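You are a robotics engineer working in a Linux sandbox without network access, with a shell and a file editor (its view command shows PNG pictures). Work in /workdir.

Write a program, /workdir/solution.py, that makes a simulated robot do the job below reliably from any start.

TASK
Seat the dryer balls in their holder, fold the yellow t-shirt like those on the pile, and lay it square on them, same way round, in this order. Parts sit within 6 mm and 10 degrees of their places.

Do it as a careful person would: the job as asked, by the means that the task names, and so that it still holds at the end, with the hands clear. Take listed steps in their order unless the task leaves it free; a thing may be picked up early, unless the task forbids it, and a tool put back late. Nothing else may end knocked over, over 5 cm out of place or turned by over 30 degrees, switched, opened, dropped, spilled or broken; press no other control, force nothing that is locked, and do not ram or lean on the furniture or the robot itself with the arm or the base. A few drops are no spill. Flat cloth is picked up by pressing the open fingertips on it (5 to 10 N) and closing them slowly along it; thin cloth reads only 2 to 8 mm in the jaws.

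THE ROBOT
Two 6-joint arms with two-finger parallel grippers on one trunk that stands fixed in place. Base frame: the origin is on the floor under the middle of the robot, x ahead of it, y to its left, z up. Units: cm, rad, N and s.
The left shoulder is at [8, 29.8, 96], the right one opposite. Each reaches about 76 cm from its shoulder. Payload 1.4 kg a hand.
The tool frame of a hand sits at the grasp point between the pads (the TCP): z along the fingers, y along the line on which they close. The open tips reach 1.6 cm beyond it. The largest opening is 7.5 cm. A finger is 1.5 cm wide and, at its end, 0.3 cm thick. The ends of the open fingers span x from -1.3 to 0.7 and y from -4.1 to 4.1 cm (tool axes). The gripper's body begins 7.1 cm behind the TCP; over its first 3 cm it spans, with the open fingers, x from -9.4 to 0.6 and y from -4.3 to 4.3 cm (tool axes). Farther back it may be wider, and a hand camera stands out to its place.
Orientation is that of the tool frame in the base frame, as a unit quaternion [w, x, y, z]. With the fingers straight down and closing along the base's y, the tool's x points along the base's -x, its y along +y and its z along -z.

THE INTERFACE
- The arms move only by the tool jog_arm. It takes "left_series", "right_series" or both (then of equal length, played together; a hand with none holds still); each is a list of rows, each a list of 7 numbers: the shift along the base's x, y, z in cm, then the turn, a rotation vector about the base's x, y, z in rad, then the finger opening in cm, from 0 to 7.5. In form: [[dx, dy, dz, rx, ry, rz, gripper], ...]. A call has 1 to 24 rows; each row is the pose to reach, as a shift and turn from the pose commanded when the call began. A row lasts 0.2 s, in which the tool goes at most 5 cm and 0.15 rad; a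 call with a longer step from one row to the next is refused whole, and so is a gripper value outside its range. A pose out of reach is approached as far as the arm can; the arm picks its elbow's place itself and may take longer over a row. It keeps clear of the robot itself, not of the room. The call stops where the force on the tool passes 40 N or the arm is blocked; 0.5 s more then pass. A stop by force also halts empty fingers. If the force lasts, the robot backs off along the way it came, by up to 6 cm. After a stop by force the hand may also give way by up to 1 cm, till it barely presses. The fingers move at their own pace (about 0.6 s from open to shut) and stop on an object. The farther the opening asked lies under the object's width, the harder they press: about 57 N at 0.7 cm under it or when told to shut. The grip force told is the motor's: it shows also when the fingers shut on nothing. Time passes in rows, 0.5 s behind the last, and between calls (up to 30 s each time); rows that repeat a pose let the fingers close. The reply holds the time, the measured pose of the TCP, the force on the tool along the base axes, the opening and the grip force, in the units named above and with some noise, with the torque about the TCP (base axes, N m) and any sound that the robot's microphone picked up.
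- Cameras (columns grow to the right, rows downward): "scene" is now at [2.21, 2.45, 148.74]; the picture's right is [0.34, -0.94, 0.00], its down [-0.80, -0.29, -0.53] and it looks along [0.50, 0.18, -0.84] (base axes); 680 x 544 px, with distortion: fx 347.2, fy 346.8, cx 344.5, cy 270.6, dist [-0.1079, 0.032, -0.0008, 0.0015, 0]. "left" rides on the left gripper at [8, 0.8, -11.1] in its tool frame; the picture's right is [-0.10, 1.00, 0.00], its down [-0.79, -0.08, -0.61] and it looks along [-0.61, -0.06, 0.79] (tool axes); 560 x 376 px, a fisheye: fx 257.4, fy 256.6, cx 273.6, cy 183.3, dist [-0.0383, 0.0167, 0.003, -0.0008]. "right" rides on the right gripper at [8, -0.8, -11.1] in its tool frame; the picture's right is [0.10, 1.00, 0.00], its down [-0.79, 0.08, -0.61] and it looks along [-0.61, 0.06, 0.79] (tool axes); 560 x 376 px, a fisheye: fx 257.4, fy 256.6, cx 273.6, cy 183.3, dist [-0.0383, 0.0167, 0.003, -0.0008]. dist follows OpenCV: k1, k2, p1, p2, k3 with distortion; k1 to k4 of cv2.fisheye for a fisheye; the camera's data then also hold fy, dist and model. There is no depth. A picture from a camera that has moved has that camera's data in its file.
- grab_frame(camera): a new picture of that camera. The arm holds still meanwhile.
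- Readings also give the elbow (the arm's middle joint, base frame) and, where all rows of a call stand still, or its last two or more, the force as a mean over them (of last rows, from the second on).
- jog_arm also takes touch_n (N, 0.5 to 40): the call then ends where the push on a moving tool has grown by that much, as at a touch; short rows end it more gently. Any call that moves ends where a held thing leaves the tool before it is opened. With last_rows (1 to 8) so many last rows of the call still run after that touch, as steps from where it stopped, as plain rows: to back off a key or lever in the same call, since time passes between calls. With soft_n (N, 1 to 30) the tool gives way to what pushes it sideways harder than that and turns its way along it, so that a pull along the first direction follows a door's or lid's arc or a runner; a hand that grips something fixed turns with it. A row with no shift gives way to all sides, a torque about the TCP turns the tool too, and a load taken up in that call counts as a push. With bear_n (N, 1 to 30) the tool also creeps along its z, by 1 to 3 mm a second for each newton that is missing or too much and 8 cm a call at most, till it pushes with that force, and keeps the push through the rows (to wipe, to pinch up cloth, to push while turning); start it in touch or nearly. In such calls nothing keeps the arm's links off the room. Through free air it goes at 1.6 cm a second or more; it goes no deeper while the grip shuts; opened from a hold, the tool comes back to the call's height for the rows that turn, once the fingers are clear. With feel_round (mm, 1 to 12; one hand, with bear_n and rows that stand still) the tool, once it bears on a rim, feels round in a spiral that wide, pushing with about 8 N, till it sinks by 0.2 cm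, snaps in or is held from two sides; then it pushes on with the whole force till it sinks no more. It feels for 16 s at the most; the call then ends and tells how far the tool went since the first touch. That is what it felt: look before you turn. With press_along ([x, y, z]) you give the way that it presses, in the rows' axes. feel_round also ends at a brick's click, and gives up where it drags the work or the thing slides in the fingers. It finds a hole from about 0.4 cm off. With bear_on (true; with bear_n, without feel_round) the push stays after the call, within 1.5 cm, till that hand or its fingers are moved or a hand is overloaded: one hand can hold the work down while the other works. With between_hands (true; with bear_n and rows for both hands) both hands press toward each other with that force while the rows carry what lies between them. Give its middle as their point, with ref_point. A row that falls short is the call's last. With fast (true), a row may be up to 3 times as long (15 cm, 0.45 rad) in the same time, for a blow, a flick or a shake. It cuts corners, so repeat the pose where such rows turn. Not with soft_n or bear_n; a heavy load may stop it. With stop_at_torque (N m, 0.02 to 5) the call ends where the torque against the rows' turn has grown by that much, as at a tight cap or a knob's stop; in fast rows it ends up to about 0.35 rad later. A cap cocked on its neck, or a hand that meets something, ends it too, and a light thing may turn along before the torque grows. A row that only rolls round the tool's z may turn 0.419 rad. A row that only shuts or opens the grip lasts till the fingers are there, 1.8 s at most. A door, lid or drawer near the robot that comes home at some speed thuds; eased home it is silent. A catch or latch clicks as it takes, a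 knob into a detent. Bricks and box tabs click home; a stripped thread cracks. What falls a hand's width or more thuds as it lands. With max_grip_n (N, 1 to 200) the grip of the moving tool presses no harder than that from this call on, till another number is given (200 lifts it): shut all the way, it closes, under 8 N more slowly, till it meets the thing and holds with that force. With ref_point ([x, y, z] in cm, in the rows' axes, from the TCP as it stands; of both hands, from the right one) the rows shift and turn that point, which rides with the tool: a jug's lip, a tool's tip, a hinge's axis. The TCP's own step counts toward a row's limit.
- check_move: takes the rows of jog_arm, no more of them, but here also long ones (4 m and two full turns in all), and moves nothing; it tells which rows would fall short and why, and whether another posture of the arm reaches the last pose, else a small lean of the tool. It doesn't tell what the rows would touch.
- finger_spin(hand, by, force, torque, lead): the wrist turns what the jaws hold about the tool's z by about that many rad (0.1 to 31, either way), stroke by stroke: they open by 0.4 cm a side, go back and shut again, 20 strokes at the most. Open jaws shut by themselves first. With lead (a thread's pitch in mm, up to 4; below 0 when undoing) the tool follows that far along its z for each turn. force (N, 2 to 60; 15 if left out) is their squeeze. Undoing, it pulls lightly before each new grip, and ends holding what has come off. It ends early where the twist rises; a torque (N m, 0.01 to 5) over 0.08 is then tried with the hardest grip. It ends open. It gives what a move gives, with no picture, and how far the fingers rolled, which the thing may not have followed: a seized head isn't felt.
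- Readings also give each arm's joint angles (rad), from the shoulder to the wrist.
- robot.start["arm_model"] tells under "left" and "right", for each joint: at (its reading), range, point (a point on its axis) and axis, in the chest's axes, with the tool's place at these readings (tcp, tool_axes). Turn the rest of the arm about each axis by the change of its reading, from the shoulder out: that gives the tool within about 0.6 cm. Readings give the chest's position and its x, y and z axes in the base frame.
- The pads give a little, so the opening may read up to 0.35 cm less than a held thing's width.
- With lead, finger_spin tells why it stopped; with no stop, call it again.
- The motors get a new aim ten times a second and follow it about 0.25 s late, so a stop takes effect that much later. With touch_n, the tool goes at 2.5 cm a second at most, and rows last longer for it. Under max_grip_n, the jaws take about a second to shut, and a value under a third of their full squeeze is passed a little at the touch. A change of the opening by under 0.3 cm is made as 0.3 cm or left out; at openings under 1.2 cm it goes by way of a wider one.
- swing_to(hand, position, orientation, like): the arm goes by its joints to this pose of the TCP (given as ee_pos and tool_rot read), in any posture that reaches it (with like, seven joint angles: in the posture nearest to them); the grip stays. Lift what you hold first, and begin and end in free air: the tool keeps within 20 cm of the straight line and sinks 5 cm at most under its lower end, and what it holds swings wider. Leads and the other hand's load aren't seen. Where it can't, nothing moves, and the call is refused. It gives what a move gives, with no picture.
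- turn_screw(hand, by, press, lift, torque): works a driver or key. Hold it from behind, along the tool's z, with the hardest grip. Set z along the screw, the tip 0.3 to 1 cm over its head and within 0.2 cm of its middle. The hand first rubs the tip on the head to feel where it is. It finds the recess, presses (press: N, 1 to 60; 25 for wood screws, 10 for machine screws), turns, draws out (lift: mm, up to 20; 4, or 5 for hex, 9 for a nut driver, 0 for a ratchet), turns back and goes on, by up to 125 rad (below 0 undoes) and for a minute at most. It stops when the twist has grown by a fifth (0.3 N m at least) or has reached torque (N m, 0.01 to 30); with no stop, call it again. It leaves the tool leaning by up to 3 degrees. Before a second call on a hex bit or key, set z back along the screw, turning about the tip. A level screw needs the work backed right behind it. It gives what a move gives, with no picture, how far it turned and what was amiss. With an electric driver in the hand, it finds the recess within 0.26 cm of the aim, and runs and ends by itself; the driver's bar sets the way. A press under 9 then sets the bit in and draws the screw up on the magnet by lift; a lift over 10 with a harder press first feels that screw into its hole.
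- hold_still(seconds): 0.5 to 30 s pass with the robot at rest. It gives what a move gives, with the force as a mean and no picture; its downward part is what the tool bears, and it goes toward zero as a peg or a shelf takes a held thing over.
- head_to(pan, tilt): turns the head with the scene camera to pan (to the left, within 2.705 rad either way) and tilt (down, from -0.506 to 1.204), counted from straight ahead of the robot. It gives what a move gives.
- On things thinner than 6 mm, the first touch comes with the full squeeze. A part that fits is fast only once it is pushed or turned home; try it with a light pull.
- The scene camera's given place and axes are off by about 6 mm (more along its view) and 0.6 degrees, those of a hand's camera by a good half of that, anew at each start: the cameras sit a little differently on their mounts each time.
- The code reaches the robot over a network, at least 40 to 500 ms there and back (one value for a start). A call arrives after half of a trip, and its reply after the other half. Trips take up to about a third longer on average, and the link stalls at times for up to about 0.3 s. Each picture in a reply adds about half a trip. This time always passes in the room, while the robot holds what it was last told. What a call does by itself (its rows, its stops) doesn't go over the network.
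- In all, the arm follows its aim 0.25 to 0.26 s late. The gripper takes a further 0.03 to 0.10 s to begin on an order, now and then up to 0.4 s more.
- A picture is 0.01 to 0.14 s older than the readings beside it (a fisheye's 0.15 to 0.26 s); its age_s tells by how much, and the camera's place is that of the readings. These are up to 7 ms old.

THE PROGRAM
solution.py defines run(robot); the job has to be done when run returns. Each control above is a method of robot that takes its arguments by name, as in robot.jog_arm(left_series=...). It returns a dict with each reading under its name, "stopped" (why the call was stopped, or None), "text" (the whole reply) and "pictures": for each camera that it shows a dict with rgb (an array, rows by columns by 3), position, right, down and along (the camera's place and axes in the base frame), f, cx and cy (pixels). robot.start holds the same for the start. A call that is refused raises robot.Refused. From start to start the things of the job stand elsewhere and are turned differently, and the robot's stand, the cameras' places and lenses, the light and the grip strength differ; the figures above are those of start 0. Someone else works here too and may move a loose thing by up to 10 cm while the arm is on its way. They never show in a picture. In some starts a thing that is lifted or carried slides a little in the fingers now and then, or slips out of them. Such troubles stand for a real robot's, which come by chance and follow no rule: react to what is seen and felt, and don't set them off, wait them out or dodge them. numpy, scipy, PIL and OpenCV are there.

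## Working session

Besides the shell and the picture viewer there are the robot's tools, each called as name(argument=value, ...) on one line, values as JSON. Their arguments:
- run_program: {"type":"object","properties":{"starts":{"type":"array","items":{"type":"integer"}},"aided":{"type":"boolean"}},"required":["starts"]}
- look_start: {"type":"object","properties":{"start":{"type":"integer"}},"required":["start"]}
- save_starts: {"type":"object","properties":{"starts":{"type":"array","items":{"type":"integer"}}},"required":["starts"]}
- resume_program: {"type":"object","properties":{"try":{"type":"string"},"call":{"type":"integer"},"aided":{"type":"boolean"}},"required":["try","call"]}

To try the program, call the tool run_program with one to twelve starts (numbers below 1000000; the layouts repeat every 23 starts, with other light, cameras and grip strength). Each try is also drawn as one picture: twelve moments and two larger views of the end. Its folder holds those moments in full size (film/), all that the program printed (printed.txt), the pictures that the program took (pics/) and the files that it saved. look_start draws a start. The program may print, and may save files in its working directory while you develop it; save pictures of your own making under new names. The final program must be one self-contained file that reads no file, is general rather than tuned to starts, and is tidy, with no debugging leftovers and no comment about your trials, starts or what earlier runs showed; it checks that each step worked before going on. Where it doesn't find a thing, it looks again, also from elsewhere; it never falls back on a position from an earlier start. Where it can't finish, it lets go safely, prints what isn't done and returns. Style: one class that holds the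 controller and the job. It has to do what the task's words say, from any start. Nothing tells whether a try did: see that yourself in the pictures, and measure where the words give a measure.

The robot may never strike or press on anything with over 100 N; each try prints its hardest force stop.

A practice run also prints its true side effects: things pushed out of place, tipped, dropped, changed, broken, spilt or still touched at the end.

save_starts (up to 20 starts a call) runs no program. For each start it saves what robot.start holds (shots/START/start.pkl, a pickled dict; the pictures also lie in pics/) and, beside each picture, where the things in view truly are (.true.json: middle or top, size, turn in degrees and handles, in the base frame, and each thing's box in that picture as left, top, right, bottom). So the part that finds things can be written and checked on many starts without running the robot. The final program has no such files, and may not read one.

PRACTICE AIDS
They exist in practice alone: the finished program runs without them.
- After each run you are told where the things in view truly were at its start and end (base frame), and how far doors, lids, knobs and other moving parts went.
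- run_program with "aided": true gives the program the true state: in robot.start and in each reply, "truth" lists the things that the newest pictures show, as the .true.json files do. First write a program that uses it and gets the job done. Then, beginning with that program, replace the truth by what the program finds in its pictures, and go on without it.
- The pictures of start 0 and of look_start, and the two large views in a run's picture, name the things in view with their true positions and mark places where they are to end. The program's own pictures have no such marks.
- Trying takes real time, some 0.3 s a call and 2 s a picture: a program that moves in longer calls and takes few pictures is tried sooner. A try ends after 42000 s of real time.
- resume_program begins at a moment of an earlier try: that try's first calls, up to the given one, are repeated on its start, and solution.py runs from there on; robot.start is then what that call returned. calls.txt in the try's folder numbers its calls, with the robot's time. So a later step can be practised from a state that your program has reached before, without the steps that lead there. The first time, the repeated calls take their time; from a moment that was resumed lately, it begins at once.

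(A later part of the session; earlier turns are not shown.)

View /tmp/a.png

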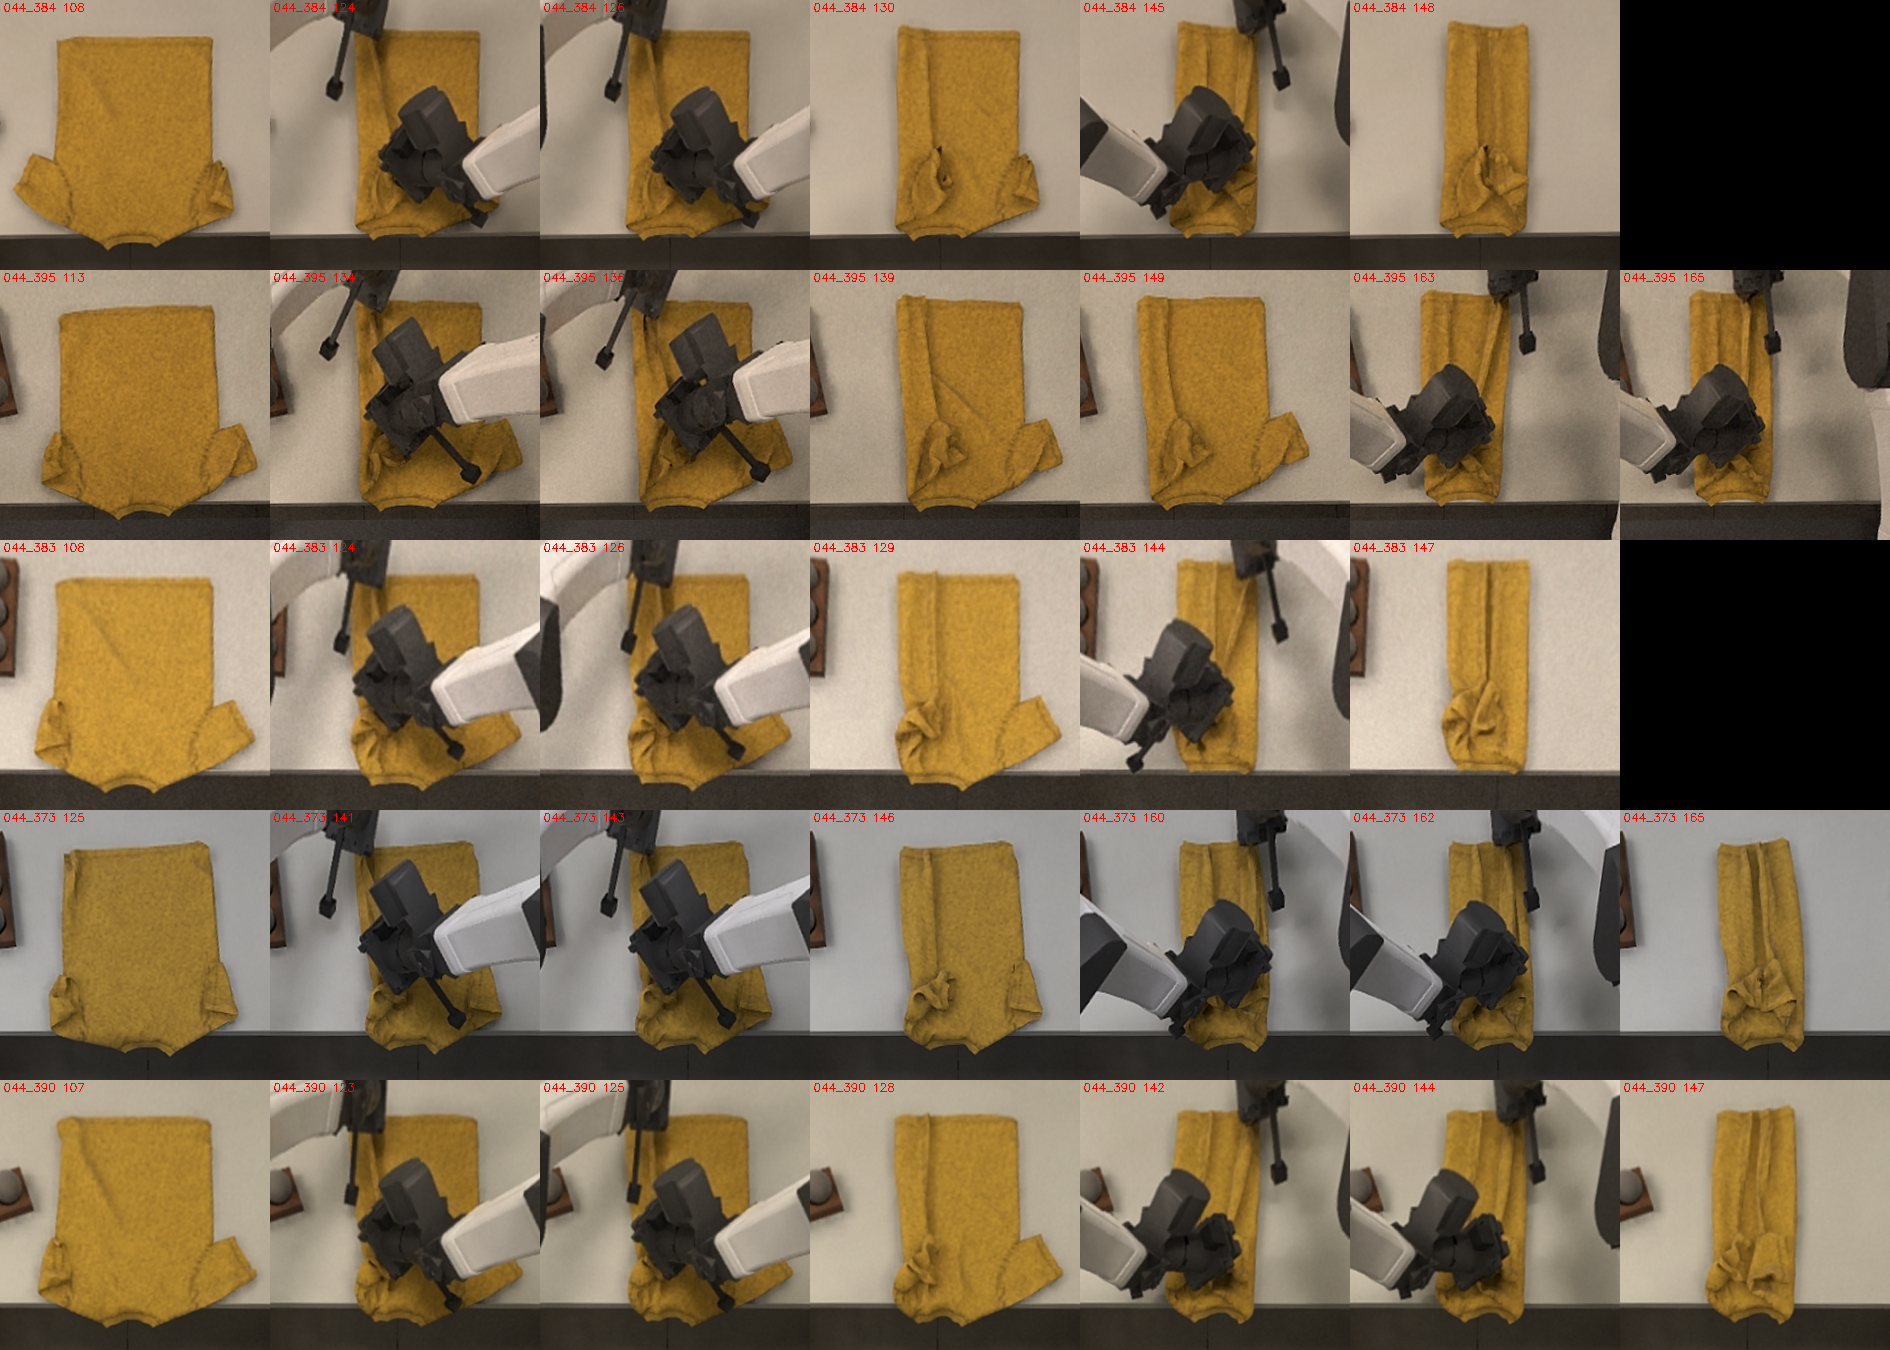

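```bash
cd /workdir; wc -l src/*.py; cat src/a_head.py; cat src/b_move.py
```

```text
  275 src/a_head.py
  332 src/b_move.py
  335 src/c_see.py
  469 src/d_job.py
 1411 total
"""Seat the dryer balls, fold the yellow t-shirt and lay it on the pile.

Lengths are in cm and angles in degrees. Things are located with the scene camera; just before a
hand takes or sets down something, its own camera tells how far its readings are off at that place.
A hand's position is that of the middle of its fingertips.
"""
import itertools
from types import SimpleNamespace
import os, time, builtins  #DBG

import cv2
import numpy as np
from scipy import ndimage
from scipy.spatial import cKDTree
from scipy.spatial.transform import Rotation as Rot

HANDS = ('left', 'right')
SIDE = {'left': 1, 'right': -1}
OTHER = {'left': 'right', 'right': 'left'}
UP = np.array([0., 0., 1.])
TIP = np.array([-0.3, 0., 1.6])  # middle of the fingertips, tool axes
DOWN = Rot.from_matrix(np.diag([-1., 1., -1.]))
# Outer corners of the gripper's body and of its camera, from the fingertips.
BULK = np.array([[10, 0, -11.5], [-9.1, 4.3, -8.7], [-9.1, -4.3, -8.7], [0.9, 4.3, -8.7], [0.9, -4.3, -8.7]])
# Spheres round a hand that must keep off the trunk's upper corner and the upper arm.
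HAND_SPHERES = np.array([[-2.8, 0, -3], [8.5, 0, -13.4], [-4.4, 0, -8.1]])
HAND_RADII, TRUNK_CORNER, UPPER_ARM = (7.9, 4.2, 9.5), (14.3, 41, 84.3), (10.3, 30)
# Radii round the points that posture gives along an arm, which must keep off the other arm's.
ARM_RADII = np.array([8.2, 5.9, 4.8, 5.6, 4, 6.8, 5, 1.5, 3.9])
JOINT_RANGES = np.array([[-2.58, 3.01], [-1.53, 2.05], [0.035, 3.05],
                         [-1.535, 1.535], [0.035, 3.10], [-2.059, 2.059]])
HEAD_TILT = 0.95
# How far below a touch to aim for a press of some 6 N, by the distance from the shoulder.
PRESS_DEPTH = ((32, 46, 58, 63), (0.9, 1.3, 2.1, 2.6))
DROOP = ((46, 62), (0.3, 1.2))  # how far the fingertips hang below their reading, likewise

TABLE, TABLE_DEPTH = 74.0, 52.0
BALL_RADIUS, BALL_Z, SEATED_Z = 2.42, TABLE + 2.35, TABLE + 2.9
HOLDER_HALF, HOLDER_TOP = (10.0, 3.6), TABLE + 2.1
CUPS, CUP_RADIUS = np.array([[-6.4, 0], [0, 0], [6.4, 0]]), 2.55
BALL_GRIP, BALL_TO_TIP = 4.0, np.array([0, 0, 0.9])
PILE_TOP = TABLE + 4.1
# Half the outline of a folded shirt, from the collar round to the fold.
FOLDED_OUTLINE = [(8.9, 0), (9.3, 4.4), (8.3, 6), (7.2, 8), (5.8, 8.7), (2, 8.6), (-3, 8.2),
                  (-7.8, 8.2), (-8.8, 6.8), (-9.4, 3), (-9.6, 0)]
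# A spread shirt's outline without the sleeve: along the hem and one side, and from shoulder to neck.
BODY_OUTLINE = [(0, -7), (0, 13.5), (20, 14)], [(32.5, 13), (37.3, 5), (36.3, 2), (36.3, -2), (37.3, -5)]
SHIRT_WIDTH, SHIRT_LENGTH, SHIRT_AREA = 28.0, 37.5, 1095.0
FOLD_LINE = 8.1  # from the shirt's middle to a side's fold
DRAWBAR = 11.0  # from the hand to where a half-lifted folded shirt drags
np.set_printoptions(precision=1, suppress=True, linewidth=170)  #DBG
_log = open('log.txt', 'a') if '_start' in os.getcwd() else None  #DBG
START = int(os.getcwd().split('_start')[1]) if '_start' in os.getcwd() else 0  #DBG
def note(*a): builtins.print(*[round(float(x), 2) if isinstance(x, (float, np.floating)) else x for x in a], file=_log, flush=True)  #DBG


def vec(*values):
    return np.array(values, float)


def at(point, z):
    return vec(point[0], point[1], z)


def level(points, z):
    """Points of the plane, raised to the height z."""
    return np.concatenate([points, np.broadcast_to(z, points.shape[:-1])[..., None]], -1)


def norm(v):
    return np.linalg.norm(v, axis=-1)


def unit(v):
    return v / np.maximum(norm(v), 1e-9)[..., None]


def perp(u):
    return vec(-u[1], u[0])


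def heading(u):
    return np.degrees(np.arctan2(u[1], u[0]))


def toward(angle):
    return vec(np.cos(np.radians(angle)), np.sin(np.radians(angle)))


def wrap(angle):
    return (angle + 180) % 360 - 180


def grid(half, step):
    """Offsets that fill a square, one a row."""
    line = np.arange(-half, half + step / 2, step)
    return np.stack(np.meshgrid(line, line), -1).reshape(-1, 2)


def placed(points, centre, yaw):
    """Points given along and across a thing, in the base frame."""
    u = toward(yaw)
    return centre + np.asarray(points, float) @ np.array([u, perp(u)])


def along_line(corners):
    """Points about 1 cm apart along a line of corners, and the direction of the line at each."""
    points, directions = [], []
    for a, b in zip(np.array(corners, float), np.array(corners[1:], float)):
        count = int(np.ceil(norm(b - a)))
        points += [a + (b - a) * (k + 0.5) / count for k in range(count)]
        directions += [unit(b - a)] * count
    return np.array(points), np.array(directions)


def arc(start, end, height, angles):
    """Places between start and end, with their heights, on a bow that is flatter than a circle."""
    middle, radius = (start + end) / 2, (start - end) / 2
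    return [(middle + radius * toward(t)[0], 0.8 + height * abs(radius) * toward(t)[1]) for t in angles]


def about_z(angle):
    return Rot.from_euler('z', angle, degrees=True)


def leaning(tilt, direction):
    """The turn that swings a hanging tool's tips out in the given direction."""
    return Rot.from_rotvec(at(-perp(toward(direction)), 0) * np.radians(tilt))


def orient(yaw, tilt=0.0):
    """Fingers down, closing across the direction yaw and tilted out along it."""
    return leaning(tilt, yaw) * about_z(yaw) * DOWN


def tilt_of(rot):
    return np.degrees(np.arccos(np.clip(-rot.apply(UP)[2], -1, 1)))


def shoulder(hand):
    return vec(6, 30 * SIDE[hand], 96)


def azimuth(hand, point):
    return heading(point[:2] - shoulder(hand)[:2])


def distance(hand, points):
    return norm(points[..., :2] - shoulder(hand)[:2])


def posture(hand, tip, rot):
    """The arm's margin to its limits (below zero: out of reach) and points along its body."""
    upper, fore = 26.4, 25.224
    axes, side, origin = rot.as_matrix(), SIDE[hand], shoulder(hand)
    wrist = tip - axes @ (TIP + vec(4.4, 0, 16.63)) - origin
    out = unit(at(wrist, 0))
    across, z = at(perp(out), 0), axes[:, 2]
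    pitch = np.arctan2(-z[2], z @ out)
    pitch += 2 * np.pi * (pitch < -2.0)
    radius, height = wrist @ out - 2 - 7.4 * np.cos(pitch), wrist[2] + 7.4 * np.sin(pitch)
    span = np.hypot(radius, height)
    if span > upper + fore - 0.05:
        return -1, None
    bend = np.arccos(np.clip((span ** 2 - upper ** 2 - fore ** 2) / (2 * upper * fore), -1, 1))
    lift = np.arctan2(radius, height) - np.arctan2(fore * np.sin(bend), upper + fore * np.cos(bend))
    zero = np.cross(across, UP * np.sin(pitch) - out * np.cos(pitch))
    joints = vec(-side * np.arctan2(out[1], out[0]), lift, bend + 0.2402,
                 pitch - lift - bend - 0.2402 + np.pi / 2,
                 np.pi / 2 + side * np.arcsin(np.clip(z @ across, -1, 1)),
                 -side * np.arctan2(np.cross(zero, -axes[:, 0]) @ z, -zero @ axes[:, 0]))
    margin = min(np.min(joints - JOINT_RANGES[:, 0]), np.min(JOINT_RANGES[:, 1] - joints),
                 (upper + fore - span) / 25)
    elbow = origin + out * (2 + upper * np.sin(lift)) + UP * upper * np.cos(lift)
    forearm = origin + out * (2 + radius) + UP * height - elbow
    body = [elbow + forearm * k for k in (0, 0.25, 0.5, 0.75, 1)]
    body += [tip + axes @ k for k in ([-4.5, 0, -17.5], [-3, 0, -10], [8, 0, -12], [0, 0, -3])]
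    return margin, np.array(body)


def trunk_gap(tip, rot):
    """How far a hand stays from the robot's trunk and upper arms."""
    centres = abs(tip + rot.apply(HAND_SPHERES))
    gaps = np.minimum(norm(np.maximum(centres - TRUNK_CORNER, 0)), norm(centres[:, :2] - UPPER_ARM))
    return np.min(gaps - HAND_RADII)


def within_reach(hand, tip, rot):
    """The orientation, tilted away from the shoulder as little as reach needs; else None."""
    best, found = 0.03, None
    for tilt in range(0, 110, 3):
        tilted = leaning(tilt, azimuth(hand, tip)) * rot
        margin = posture(hand, tip, tilted)[0]
        if margin > 0.1:
            return tilted
        if margin > best + 0.004:
            best, found = margin, tilted
    return found


def towing_path(start, first, goal, last, allowed):
    """Points and headings for a hand that tows a thing, turning it from heading first to last.

    The thing's tail follows a curve, as wide as the points that are allowed to the hand permit.
    """
    t = np.linspace(0, 1, 400)[:, None]
    begin, end = start - DRAWBAR * toward(first), goal - DRAWBAR * toward(last)
    for bend in np.array([0.4, 0.32, 0.24, 0.17, 0.1, 0.05]) * norm(end - begin):
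        tail = ((1 - t) ** 3 * begin + 3 * t * (1 - t) ** 2 * (begin + 0.2 * norm(end - begin) * toward(first))
                + 3 * t * t * (1 - t) * (end - bend * toward(last)) + t ** 3 * end)
        ahead = unit(np.gradient(tail, axis=0))
        points = tail + DRAWBAR * ahead
        if allowed(points).all():
            break
    gone = np.r_[0, np.cumsum(norm(np.diff(points, axis=0)))]
    picks = np.searchsorted(gone, np.linspace(0, gone[-1] - 1e-6, 11))
    note('  tow bend', bend, 'ok', allowed(points).all(), 'len', gone[-1], 'max x', points[:, 0].max(), 'r', distance('right', points).max())  #DBG
    return points[picks], heading(ahead[picks].T), gone[picks]


def project(picture, points):
    """Pixel positions of points in the base frame."""
    rays = np.asarray(points, float) - picture['position']
    x, y, z = (rays @ picture[axis] for axis in ('right', 'down', 'along'))
    k = picture['dist']
    if picture['model'] == 'fisheye':
        radius = np.maximum(np.hypot(x, y), 1e-9)
        angle = np.arctan2(radius, z)
        scale = angle * np.polyval([k[3], k[2], k[1], k[0], 1], angle ** 2) / radius
        u, v = x * scale, y * scale
    else:
        x, y = x / np.maximum(z, 1e-3), y / np.maximum(z, 1e-3)
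        r2 = x * x + y * y
        scale = np.polyval([k[4], k[1], k[0], 1], r2)
        u = x * scale + 2 * k[2] * x * y + k[3] * (r2 + 2 * x * x)
        v = y * scale + k[2] * (r2 + 2 * y * y) + 2 * k[3] * x * y
    return np.stack([u * picture['f'] + picture['cx'], v * picture['fy'] + picture['cy']], -1)


def sample(picture, layer, points):
    """What a layer of the picture holds where the points appear; NaN outside the picture."""
    pixels = project(picture, points)
    flat = pixels.reshape(-1, 2).astype(np.float32)
    padded = np.resize(flat, (len(flat) // 1000 + 1, 1000, 2))
    values = cv2.remap(picture[layer], padded, None, cv2.INTER_LINEAR, borderValue=(np.nan,) * 4)
    depth = picture[layer].shape[2:]
    return values.reshape(-1, *depth)[:len(flat)].reshape(*pixels.shape[:-1], *depth)


def develop(picture, hidden=None):
    """Adds colour layers, taken relative to the table's grey so that the light drops out."""
    log = np.log(cv2.GaussianBlur(picture['rgb'].astype(np.float32), (0, 0), 0.6) + 6)
    colour = np.dstack([log[..., 0] - log[..., 1], log[..., 1] - log[..., 2], log[..., 1]])
    grey = (abs(colour[..., 0] - 0.05) < 0.2) & (abs(colour[..., 1] - 0.1) < 0.25)
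    if grey.any():
        grey &= colour[..., 2] >= np.percentile(colour[..., 2][grey], 60)
        colour -= np.median(colour[grey], 0)
    red, yellow, _ = np.moveaxis(colour, -1, 0)
    layers = {
        'colour': colour,
        'yellow': (yellow > 0.4) & (red < 0.65 * yellow) & (red > -0.1),
        'wood': np.clip((red - 0.06) / 0.16, 0, 1) * (yellow < 1.5 * red) * (yellow > 0.35 * red),
        'red': np.clip((red - 0.15) / 0.4, 0, 1) * (yellow < 0.4 * red)}
    for name, layer in layers.items():
        layers[name] = layer.astype(np.float32)
        if hidden is not None:
            layers[name][hidden] = np.nan
    return {**picture, **layers}


def from_above(picture, layer, low, high, z, step):
    """A layer redrawn as seen from above on the level z, and the place of each of its cells."""
    xy = np.stack(np.meshgrid(np.arange(low[0], high[0], step), np.arange(low[1], high[1], step),
                              indexing='ij'), -1)
    return sample(picture, layer, level(xy, z)), xy

class LaundryJob:
    """The robot's controller and the job it does."""

    def __init__(self, robot):
        self.robot, self.now = robot, robot.start
        self.aim = {hand: (self.tip(hand), self.rot(hand), min(self.opening(hand), 7.5)) for hand in HANDS}
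        self.sag = {hand: np.zeros(3) for hand in HANDS}  # reading less command
        self.shift = {}  # for each hand: reading less place in the scene picture
        self.wide = set()  # hands that rest far out to the side
        self.obstacles = np.empty((0, 3))
        self.scene = self.edge = self.holder = self.pile = self.shirt = self.lane = self.hem = self.front = None
        self.t0 = time.time()  #DBG

    # ------------------------------------------------------------------ moving

    def rot(self, hand):
        return Rot.from_quat(np.roll(self.now[hand + '_tool_rot'], -1))

    def tip(self, hand):
        return self.now[hand + '_ee_pos'] + self.rot(hand).apply(TIP)

    def opening(self, hand):
        return self.now[hand + '_opening']

    def shift_of(self, hand):
        """The hand's known offset from the scene picture, or else the other hand's."""
        return self.shift.get(hand, next(iter(self.shift.values()), np.zeros(2)))

    def learn_shift(self, hand, seen):
        self.shift[hand] = 0.4 * self.shift.get(hand, seen) + 0.6 * seen

    def series(self, poses):
        """The rows of jog_arm for each hand's poses."""
        rows = {hand + '_series': [] for hand in poses}
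        for hand, path in poses.items():
            origin, turn = self.aim[hand][0] - self.aim[hand][1].apply(TIP), np.zeros(3)
            for tip, rot, grip in path:
                short = (rot * self.aim[hand][1].inv()).as_rotvec()
                turn = min(short, short - 2 * np.pi * unit(short), key=lambda way: norm(way - turn))
                rows[hand + '_series'].append(np.r_[tip - rot.apply(TIP) - origin, turn, grip].tolist())
        return rows

    def steps(self, paths, speed):
        """The way points, cut into steps that fit a row and keep the hands in time."""
        poses = {hand: [self.aim[hand]] for hand in paths}
        for stage in zip(*paths.values()):
            legs, count = {}, 1
            for hand, (tip, rot, grip, *pace) in zip(paths, stage):
                start = poses[hand][-1]
                way = np.zeros(3) if tip is None else tip - self.sag[hand] - start[0]
                turn = np.zeros(3) if rot is None else (rot * start[1].inv()).as_rotvec()
                legs[hand] = start, way, turn, start[2] if grip is None else grip
                count = max(count, int(np.ceil(max(norm(way) / min(speed, *pace, 4.7), norm(turn) / 0.14))))
            for hand, (start, way, turn, grip) in legs.items():
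                poses[hand] += [(start[0] + way * k, Rot.from_rotvec(turn * k) * start[1], grip)
                                for k in np.arange(1, count + 1) / count]
        return {hand: path[1:] for hand, path in poses.items()}
< truncated lines 340-367 >
                note('  ROT OFF', hand, (self.rot(hand) * rot.inv()).magnitude())  #DBG
                self.aim[hand] = (tip, self.rot(hand), grip)
        return True

    @staticmethod
    def pose(hand, tip, rot, opening=None, *speed):
        """A way point that is tilted further where reach needs it, and clear of the trunk."""
        tilted = within_reach(hand, tip, rot) if posture(hand, tip, rot)[0] < 0.03 else None
        rot = rot if tilted is None else tilted
        return (tip + vec(max(0, 1.3 - trunk_gap(tip, rot)), 0, 0), rot, opening, *speed)

    def travel(self, hand, tip, rot, opening=None, start=None):
        """Way points round the shoulder to a pose in the air, which keep the wrist off its stop."""
        first, last = (vec(azimuth(hand, point), distance(hand, point), point[2],
                           *(about_z(-azimuth(hand, point)) * turned * DOWN.inv()).as_rotvec())
                       for point, turned, *_ in (start or self.aim[hand], (tip, rot)))
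        points = []
        for angle, radius, z, *turn in first + np.outer([1 / 3, 2 / 3], last - first):
            between = at(shoulder(hand)[:2] + max(radius, 24) * toward(angle), max(z, min(max(first[2], last[2]), 90)))
            points.append(self.pose(hand, between, about_z(angle) * Rot.from_rotvec(turn) * DOWN))
        return points + [self.pose(hand, tip, rot, opening)]

    def park(self, *hands):
        """Lifts the hands and takes them out of the scene camera's way; one by one if they meet."""
        for group in [hands] + [[hand] for hand in hands * 2]:
            paths = {}
            for hand in group:
                rest = vec(12, 48 * SIDE[hand], 100) if hand in self.wide else vec(19, 42 * SIDE[hand], 100)
                if norm(self.tip(hand) - rest) > 4:
                    lifted = self.pose(hand, at(self.tip(hand), max(self.tip(hand)[2], 86)), self.aim[hand][1])
                    paths[hand] = [lifted] + self.travel(hand, rest, orient(azimuth(hand, rest), 9), start=lifted)
            if paths:
                if group is not hands: note('  PARK AGAIN', group, self.tip(group[0]))  #DBG
                self.move(paths)

    def room(self, points):
        """How far the points lie from the holder and the pile."""
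        return cKDTree(self.obstacles[:, :2]).query(points)[0]

    def headroom(self, tip, rot):
        """How far the gripper's body and camera stay above the table and what stands on it."""
        corners = tip + rot.apply(BULK)
        near = norm(corners[:, None, :2] - self.obstacles[:, :2]) < 3
        return np.min(corners[:, 2] - np.max(near * self.obstacles[:, 2], axis=1, initial=TABLE))

    def clear_pose(self, hand, tip, rot, *speed):
        """A way point that is in reach, raised where the gripper's bulk needs it."""
        rise = max(0, 1.2 - self.headroom(*self.pose(hand, tip, rot)[:2]))
        return self.pose(hand, tip + rise * UP, rot, None, *speed)

    def stances(self, hand, tips, yaw, turns, span):
        """Ways to hold a hand along the tips, each as cost, orientations and points on the arm.

        tips[1] is where it takes hold; turns tells how the held thing has turned at each tip.
        """
        found = []
        airborne = bool(tips[1][2] > TABLE + 2)
        tilts = (0, 10, 20, 28, 36, 43) + (50,) * airborne
        for swing, tilt in itertools.product(range(-span, span + 1, 15), tilts):
            first = orient(yaw + swing, tilt)
            if posture(hand, tips[1], first)[0] < 0.04 or trunk_gap(tips[1], first) < 1:
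                continue
            rots = [first if k == 1 else within_reach(hand, tip, turn * first)
                    for k, (tip, turn) in enumerate(zip(tips, turns))]
            if all(rot is not None for rot in rots):
                margins, bodies = zip(*(posture(hand, *pose) for pose in zip(tips, rots)))
                low = np.maximum(0, 1.2 - vec(*map(self.headroom, tips, rots)))
                cost = abs(swing) + (0.01 if airborne else 0.04) * tilt ** 2
                cost += 300 * max(0, 0.1 - min(margins)) + 40 * low[1] + 12 * low.max()
                found.append((cost, rots, np.array(bodies)))
        return found

    def choose_stance(self, tips, yaws, turns, span):
        """The best orientations along each hand's tips that are in reach and keep the arms apart."""
        ranked = []
        for choice in itertools.product(*(self.stances(h, tips[h], yaws[h], turns, span) for h in tips)):
            apart = norm(choice[0][2][:, :, None] - choice[-1][2][:, None]) - ARM_RADII[:, None] - ARM_RADII
            gap = apart.min() if len(choice) == 2 else 99
            ranked.append((sum(stance[0] for stance in choice) + 15 * max(0, 4.5 - gap), gap, choice))
        narrowest = -1
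        for cost, gap, choice in sorted(ranked, key=lambda entry: entry[0]):
            if gap < narrowest:
                continue
            rots = {hand: stance[1] for hand, stance in zip(tips, choice)}
            ways = {h: self.travel(h, tips[h][0], rots[h][0])
                    + [self.pose(h, *pose) for pose in zip(tips[h][1:], rots[h][1:])] for h in tips}
            rows = self.series({h: [(*pose[:2], 4) for pose in way] for h, way in ways.items()})
            verdict = self.robot.check_move(**rows)['text']
            if 'short' not in verdict:
                note('  stance', [(round(heading(-r[1].apply([1, 0, 0]))), round(tilt_of(r[1])), round(tilt_of(r[-2]))) for r in rots.values()], 'gap', gap, 'cost', cost)  #DBG
                return rots
            note('   refused, gap', gap, 'cost', cost, verdict[:300])  #DBG
            narrowest = gap + 0.5 if len(choice) == 2 else 0
        note('  NO STANCE', [t[1] for t in tips.values()])  #DBG
        return None

    # ------------------------------------------------------------------ handling cloth

    def plan(self, routes, yaws, turns, span):
        """Each hand's tips and orientations along its route, with a pose in the air at either end."""
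        tips = {hand: np.array([route[0] + 8 * UP, *route, route[-1] + 7 * UP]) + at(self.shift_of(hand), 0)
                for hand, route in routes.items()}
        for hand, path in tips.items():
            path[:, 2] += np.interp(distance(hand, path), *DROOP)
        turns = turns or [Rot.identity()] * len(routes[next(iter(routes))])
        return tips, self.choose_stance(tips, yaws, [turns[0], *turns, turns[-1]], span)

    def touch_down(self, hands, tips, rots, width):
        """Takes the open hands to their first spots and down, until each lags behind: it touches.

        Returns where they were sent last, or None if they did not get there.
        """
        self.move({hand: self.travel(hand, tips[hand][0], rots[hand][0], width)
                   + [(tips[hand][1] + 3 * UP, rots[hand][1], width, 3.5)]
                   for hand in hands})
        if max(norm(self.tip(hand) - tips[hand][1] - 3 * UP) for hand in hands) > 4:
            note('  NOT THERE', [self.tip(h) for h in hands])  #DBG
            return None
        targets = {hand: tips[hand][1] + (0.012 * tilt_of(rots[hand][1]) - 0.9) * UP for hand in hands}
        self.move({hand: [(target + 1.4 * UP, None, None, 1.5), (target, None, None, 0.7)]
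                   for hand, target in targets.items()}, free=False)
        for _ in range(4):
            hovering = [hand for hand in targets if self.tip(hand)[2] - targets[hand][2] < 0.5]
            if not hovering:
                break
            targets.update({hand: targets[hand] - 0.8 * UP for hand in hovering})
            self.move({hand: [(targets[hand], None, None, 0.7)] for hand in hovering}, free=False)
        return targets

    def slide(self, spots, yaws, way, turn=0.0, z=TABLE, width=4.0):
        """Presses the open fingertips on the cloth at the spots, and slides and turns it on the level z."""
        tips, rots = self.plan({hand: [at(spot, z), at(spot + way, z)] for hand, spot in spots.items()},
                               yaws, [about_z(0), about_z(turn)], 30)
        note('SLIDE', spots, way, turn)  #DBG
        if rots and self.touch_down(spots, tips, rots, width):
            note('  touched', [(self.tip(h), self.now[h + '_contact_force']) for h in spots])  #DBG
            paths, goals, aims = {}, {hand: self.tip(hand) + at(way, 0) for hand in spots}, {}
            for hand, goal in goals.items():
                first, last = 0.8 * np.interp(distance(hand, tips[hand][1:3]), *PRESS_DEPTH)
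                aims[hand] = goal - last * UP
                paths[hand] = [(self.tip(hand) - first * UP, None, None, 0.7), (aims[hand], rots[hand][2], None, 1.2)]
            for _ in range(3):
                self.move(paths, free=False)
                lags = {hand: at(goal - self.tip(hand), 0) for hand, goal in goals.items()}
                note('  slid', lags, [(self.now[h + '_contact_force'], round(self.tip(h)[2], 1)) for h in spots])  #DBG
                if max(map(norm, lags.values())) < 0.6:
                    break
                aims = {hand: aims[hand] + np.clip(lags[hand], -2, 2) for hand in spots}
                paths = {hand: [(aim, None, None, 1.2)] for hand, aim in aims.items()}
            self.move({hand: [(goal + 0.3 * UP, None, None, 1), (goal + 2 * UP, None, None, 1.5),
                              (goal + 7 * UP, rots[hand][3], None)] for hand, goal in goals.items()})
        self.park(*spots)

    def pinch(self, spots, tips, rots, width, firmer=0.0):
        """Presses the open fingertips on the cloth at the spots and closes them along it.

        Returns by how much each hand had to be moved from its planned tip to get there.
        """
        targets = self.touch_down(spots, tips, rots, width)
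        if targets is None:
            return {}
        paths, offsets = {}, {}
        for hand, spot in spots.items():
            seen, tilt = self.seen_shift(hand), tilt_of(rots[hand][1])
            if seen is not None and tilt < 15:
                self.learn_shift(hand, seen)
            shift, out = self.shift_of(hand), unit(rots[hand][1].apply(UP)[:2])
            if seen is not None:  # the lower the camera is, the less it tells of distance
                shift = seen - np.interp(tilt, (25, 40), (0, 1)) * ((seen - shift) @ out) * out
            goal = spot[:2] + shift + 0.6 * min(1, tilt / 20) * out
            offsets[hand] = at(goal - tips[hand][1][:2], 0.6 * np.clip(self.tip(hand)[2] - tips[hand][1][2], -1, 1))
            skid = 0.015 * tilt * toward(azimuth(hand, goal))
            touch = at(targets[hand][:2] + goal - skid - self.tip(hand)[:2], self.tip(hand)[2])
            note('  touch', hand, self.tip(hand), 'target', targets[hand], 'goal', goal, self.now[hand + '_contact_force'])  #DBG
            pressed = touch - (np.interp(distance(hand, goal), *PRESS_DEPTH) + firmer) * UP
            paths[hand] = [(at(targets[hand], touch[2] + 1.2), None, None), (touch + 1.2 * UP, None, None, 1),
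                           (touch + 0.4 * UP, None, None), (pressed + 0.3 * UP, None, None, 0.8)]
            closing = [*np.arange(width - 0.8, 1.2, -0.8), 0, 0, 0]
            paths[hand] += [(pressed - 0.2 * (k % 2) * UP, None, gap) for k, gap in enumerate(closing)]
        self.move(paths, free=False)
        for hand in spots: note('  closed', hand, self.now['t'], self.tip(hand), self.now[hand + '_contact_force'], self.opening(hand))  #DBG
        return offsets

    def holds_cloth(self, hands):
        return all(self.aim[hand][2] == 0 and 0.08 < self.opening(hand) < 2.5 for hand in hands)

    def rolled(self, rot, spot, angle):
        """The orientation rolled so that the outer finger stands lower, and no edge slips under it."""
        closing = unit(rot.apply((0, 1, 0))[:2])
        inward = max(closing, -closing, key=lambda way: self.depth_in_shirt(spot + 1.5 * way[None])[0])
        return leaning(angle, heading(inward)) * rot

    def take_hold(self, spots, tips, rots, width, roll=0):
        """Pinches the cloth at the spots; deeper in it, firmer and more rolled where that fails.

        Returns each hand's poses along the rest of its tips, or None if the cloth was not caught.
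        """
        offsets, missed = {}, spots
        for again in (0, 1):
            grips = {hand: (rots[hand][0], self.rolled(rots[hand][1], spot, roll + 6 * again))
                     for hand, spot in missed.items()}
            offsets.update(self.pinch(missed, tips, grips, width, 0.5 * again))
            missed = {hand: self.inside(spot, self.depth_in_shirt(spot[None])[0] + 0.6)
                      for hand, spot in spots.items() if not self.holds_cloth([hand])}
            if not missed:
                return {hand: list(zip(tips[hand][2:-1] + offsets[hand], rots[hand][2:-1])) for hand in spots}
            if again or not offsets:
                break
            self.move({hand: [(self.tip(hand) + 3 * UP, None, None, 1.5)] for hand in missed})
        self.release(spots)
        return None

    def grasp(self, routes, yaws, turns=None, width=3.5, span=30, roll=0):
        """Takes hold of the cloth at the start of each hand's route; returns what take_hold does."""
        tips, rots = self.plan(routes, yaws, turns, span)
        spots = {hand: route[0][:2] for hand, route in routes.items()}
        return rots and self.take_hold(spots, tips, rots, width, roll)

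    def draw(self, poses, first, last, speed, offset=(0, 0)):
        """Takes the cloth through a slice of the poses, moved by the offset; tells if it is still held."""
        paths = {hand: [self.clear_pose(hand, tip + at(offset, 0), rot) for tip, rot in path[first:last]]
                 for hand, path in poses.items()}
        for path in paths.values() if last is None else ():
            path[-1] += (0.7 * speed,)
        held = self.move(paths, speed, free=False) and self.holds_cloth(poses)
        note('  drawn', held, self.now['t'], [(self.tip(h), self.opening(h), self.now[h + '_contact_force']) for h in poses])  #DBG
        return held

    def release(self, hands, away=(0, 0), apart=0.0, brush=False):
        """Lets go of the cloth and parks the hands, which first move that way and apart.

        With brush they do so before they rise, and so unroll the end that they held.
        """
        paths = {}
        for hand in hands:
            tip, rot = self.aim[hand][0] + self.sag[hand], self.aim[hand][1]
            tip[2] = max(tip[2], self.tip(hand)[2] - 0.2)
            aside = vec(away[0], away[1] + SIDE[hand] * apart, 0)
            if brush:
                paths[hand] = [(tip, None, 2.0)] * 3 + [self.clear_pose(hand, tip + aside, rot, 1.5)]
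            else:
                paths[hand] = [(tip + 0.2 * k * UP, None, 3.0) for k in (1, 2, 3)]
            paths[hand] += [self.clear_pose(hand, tip + rise * UP + aside, rot, pace)
                            for rise, pace in ((2, 2), (7, 3.5))]
        self.move(paths)
        self.park(*hands)
```

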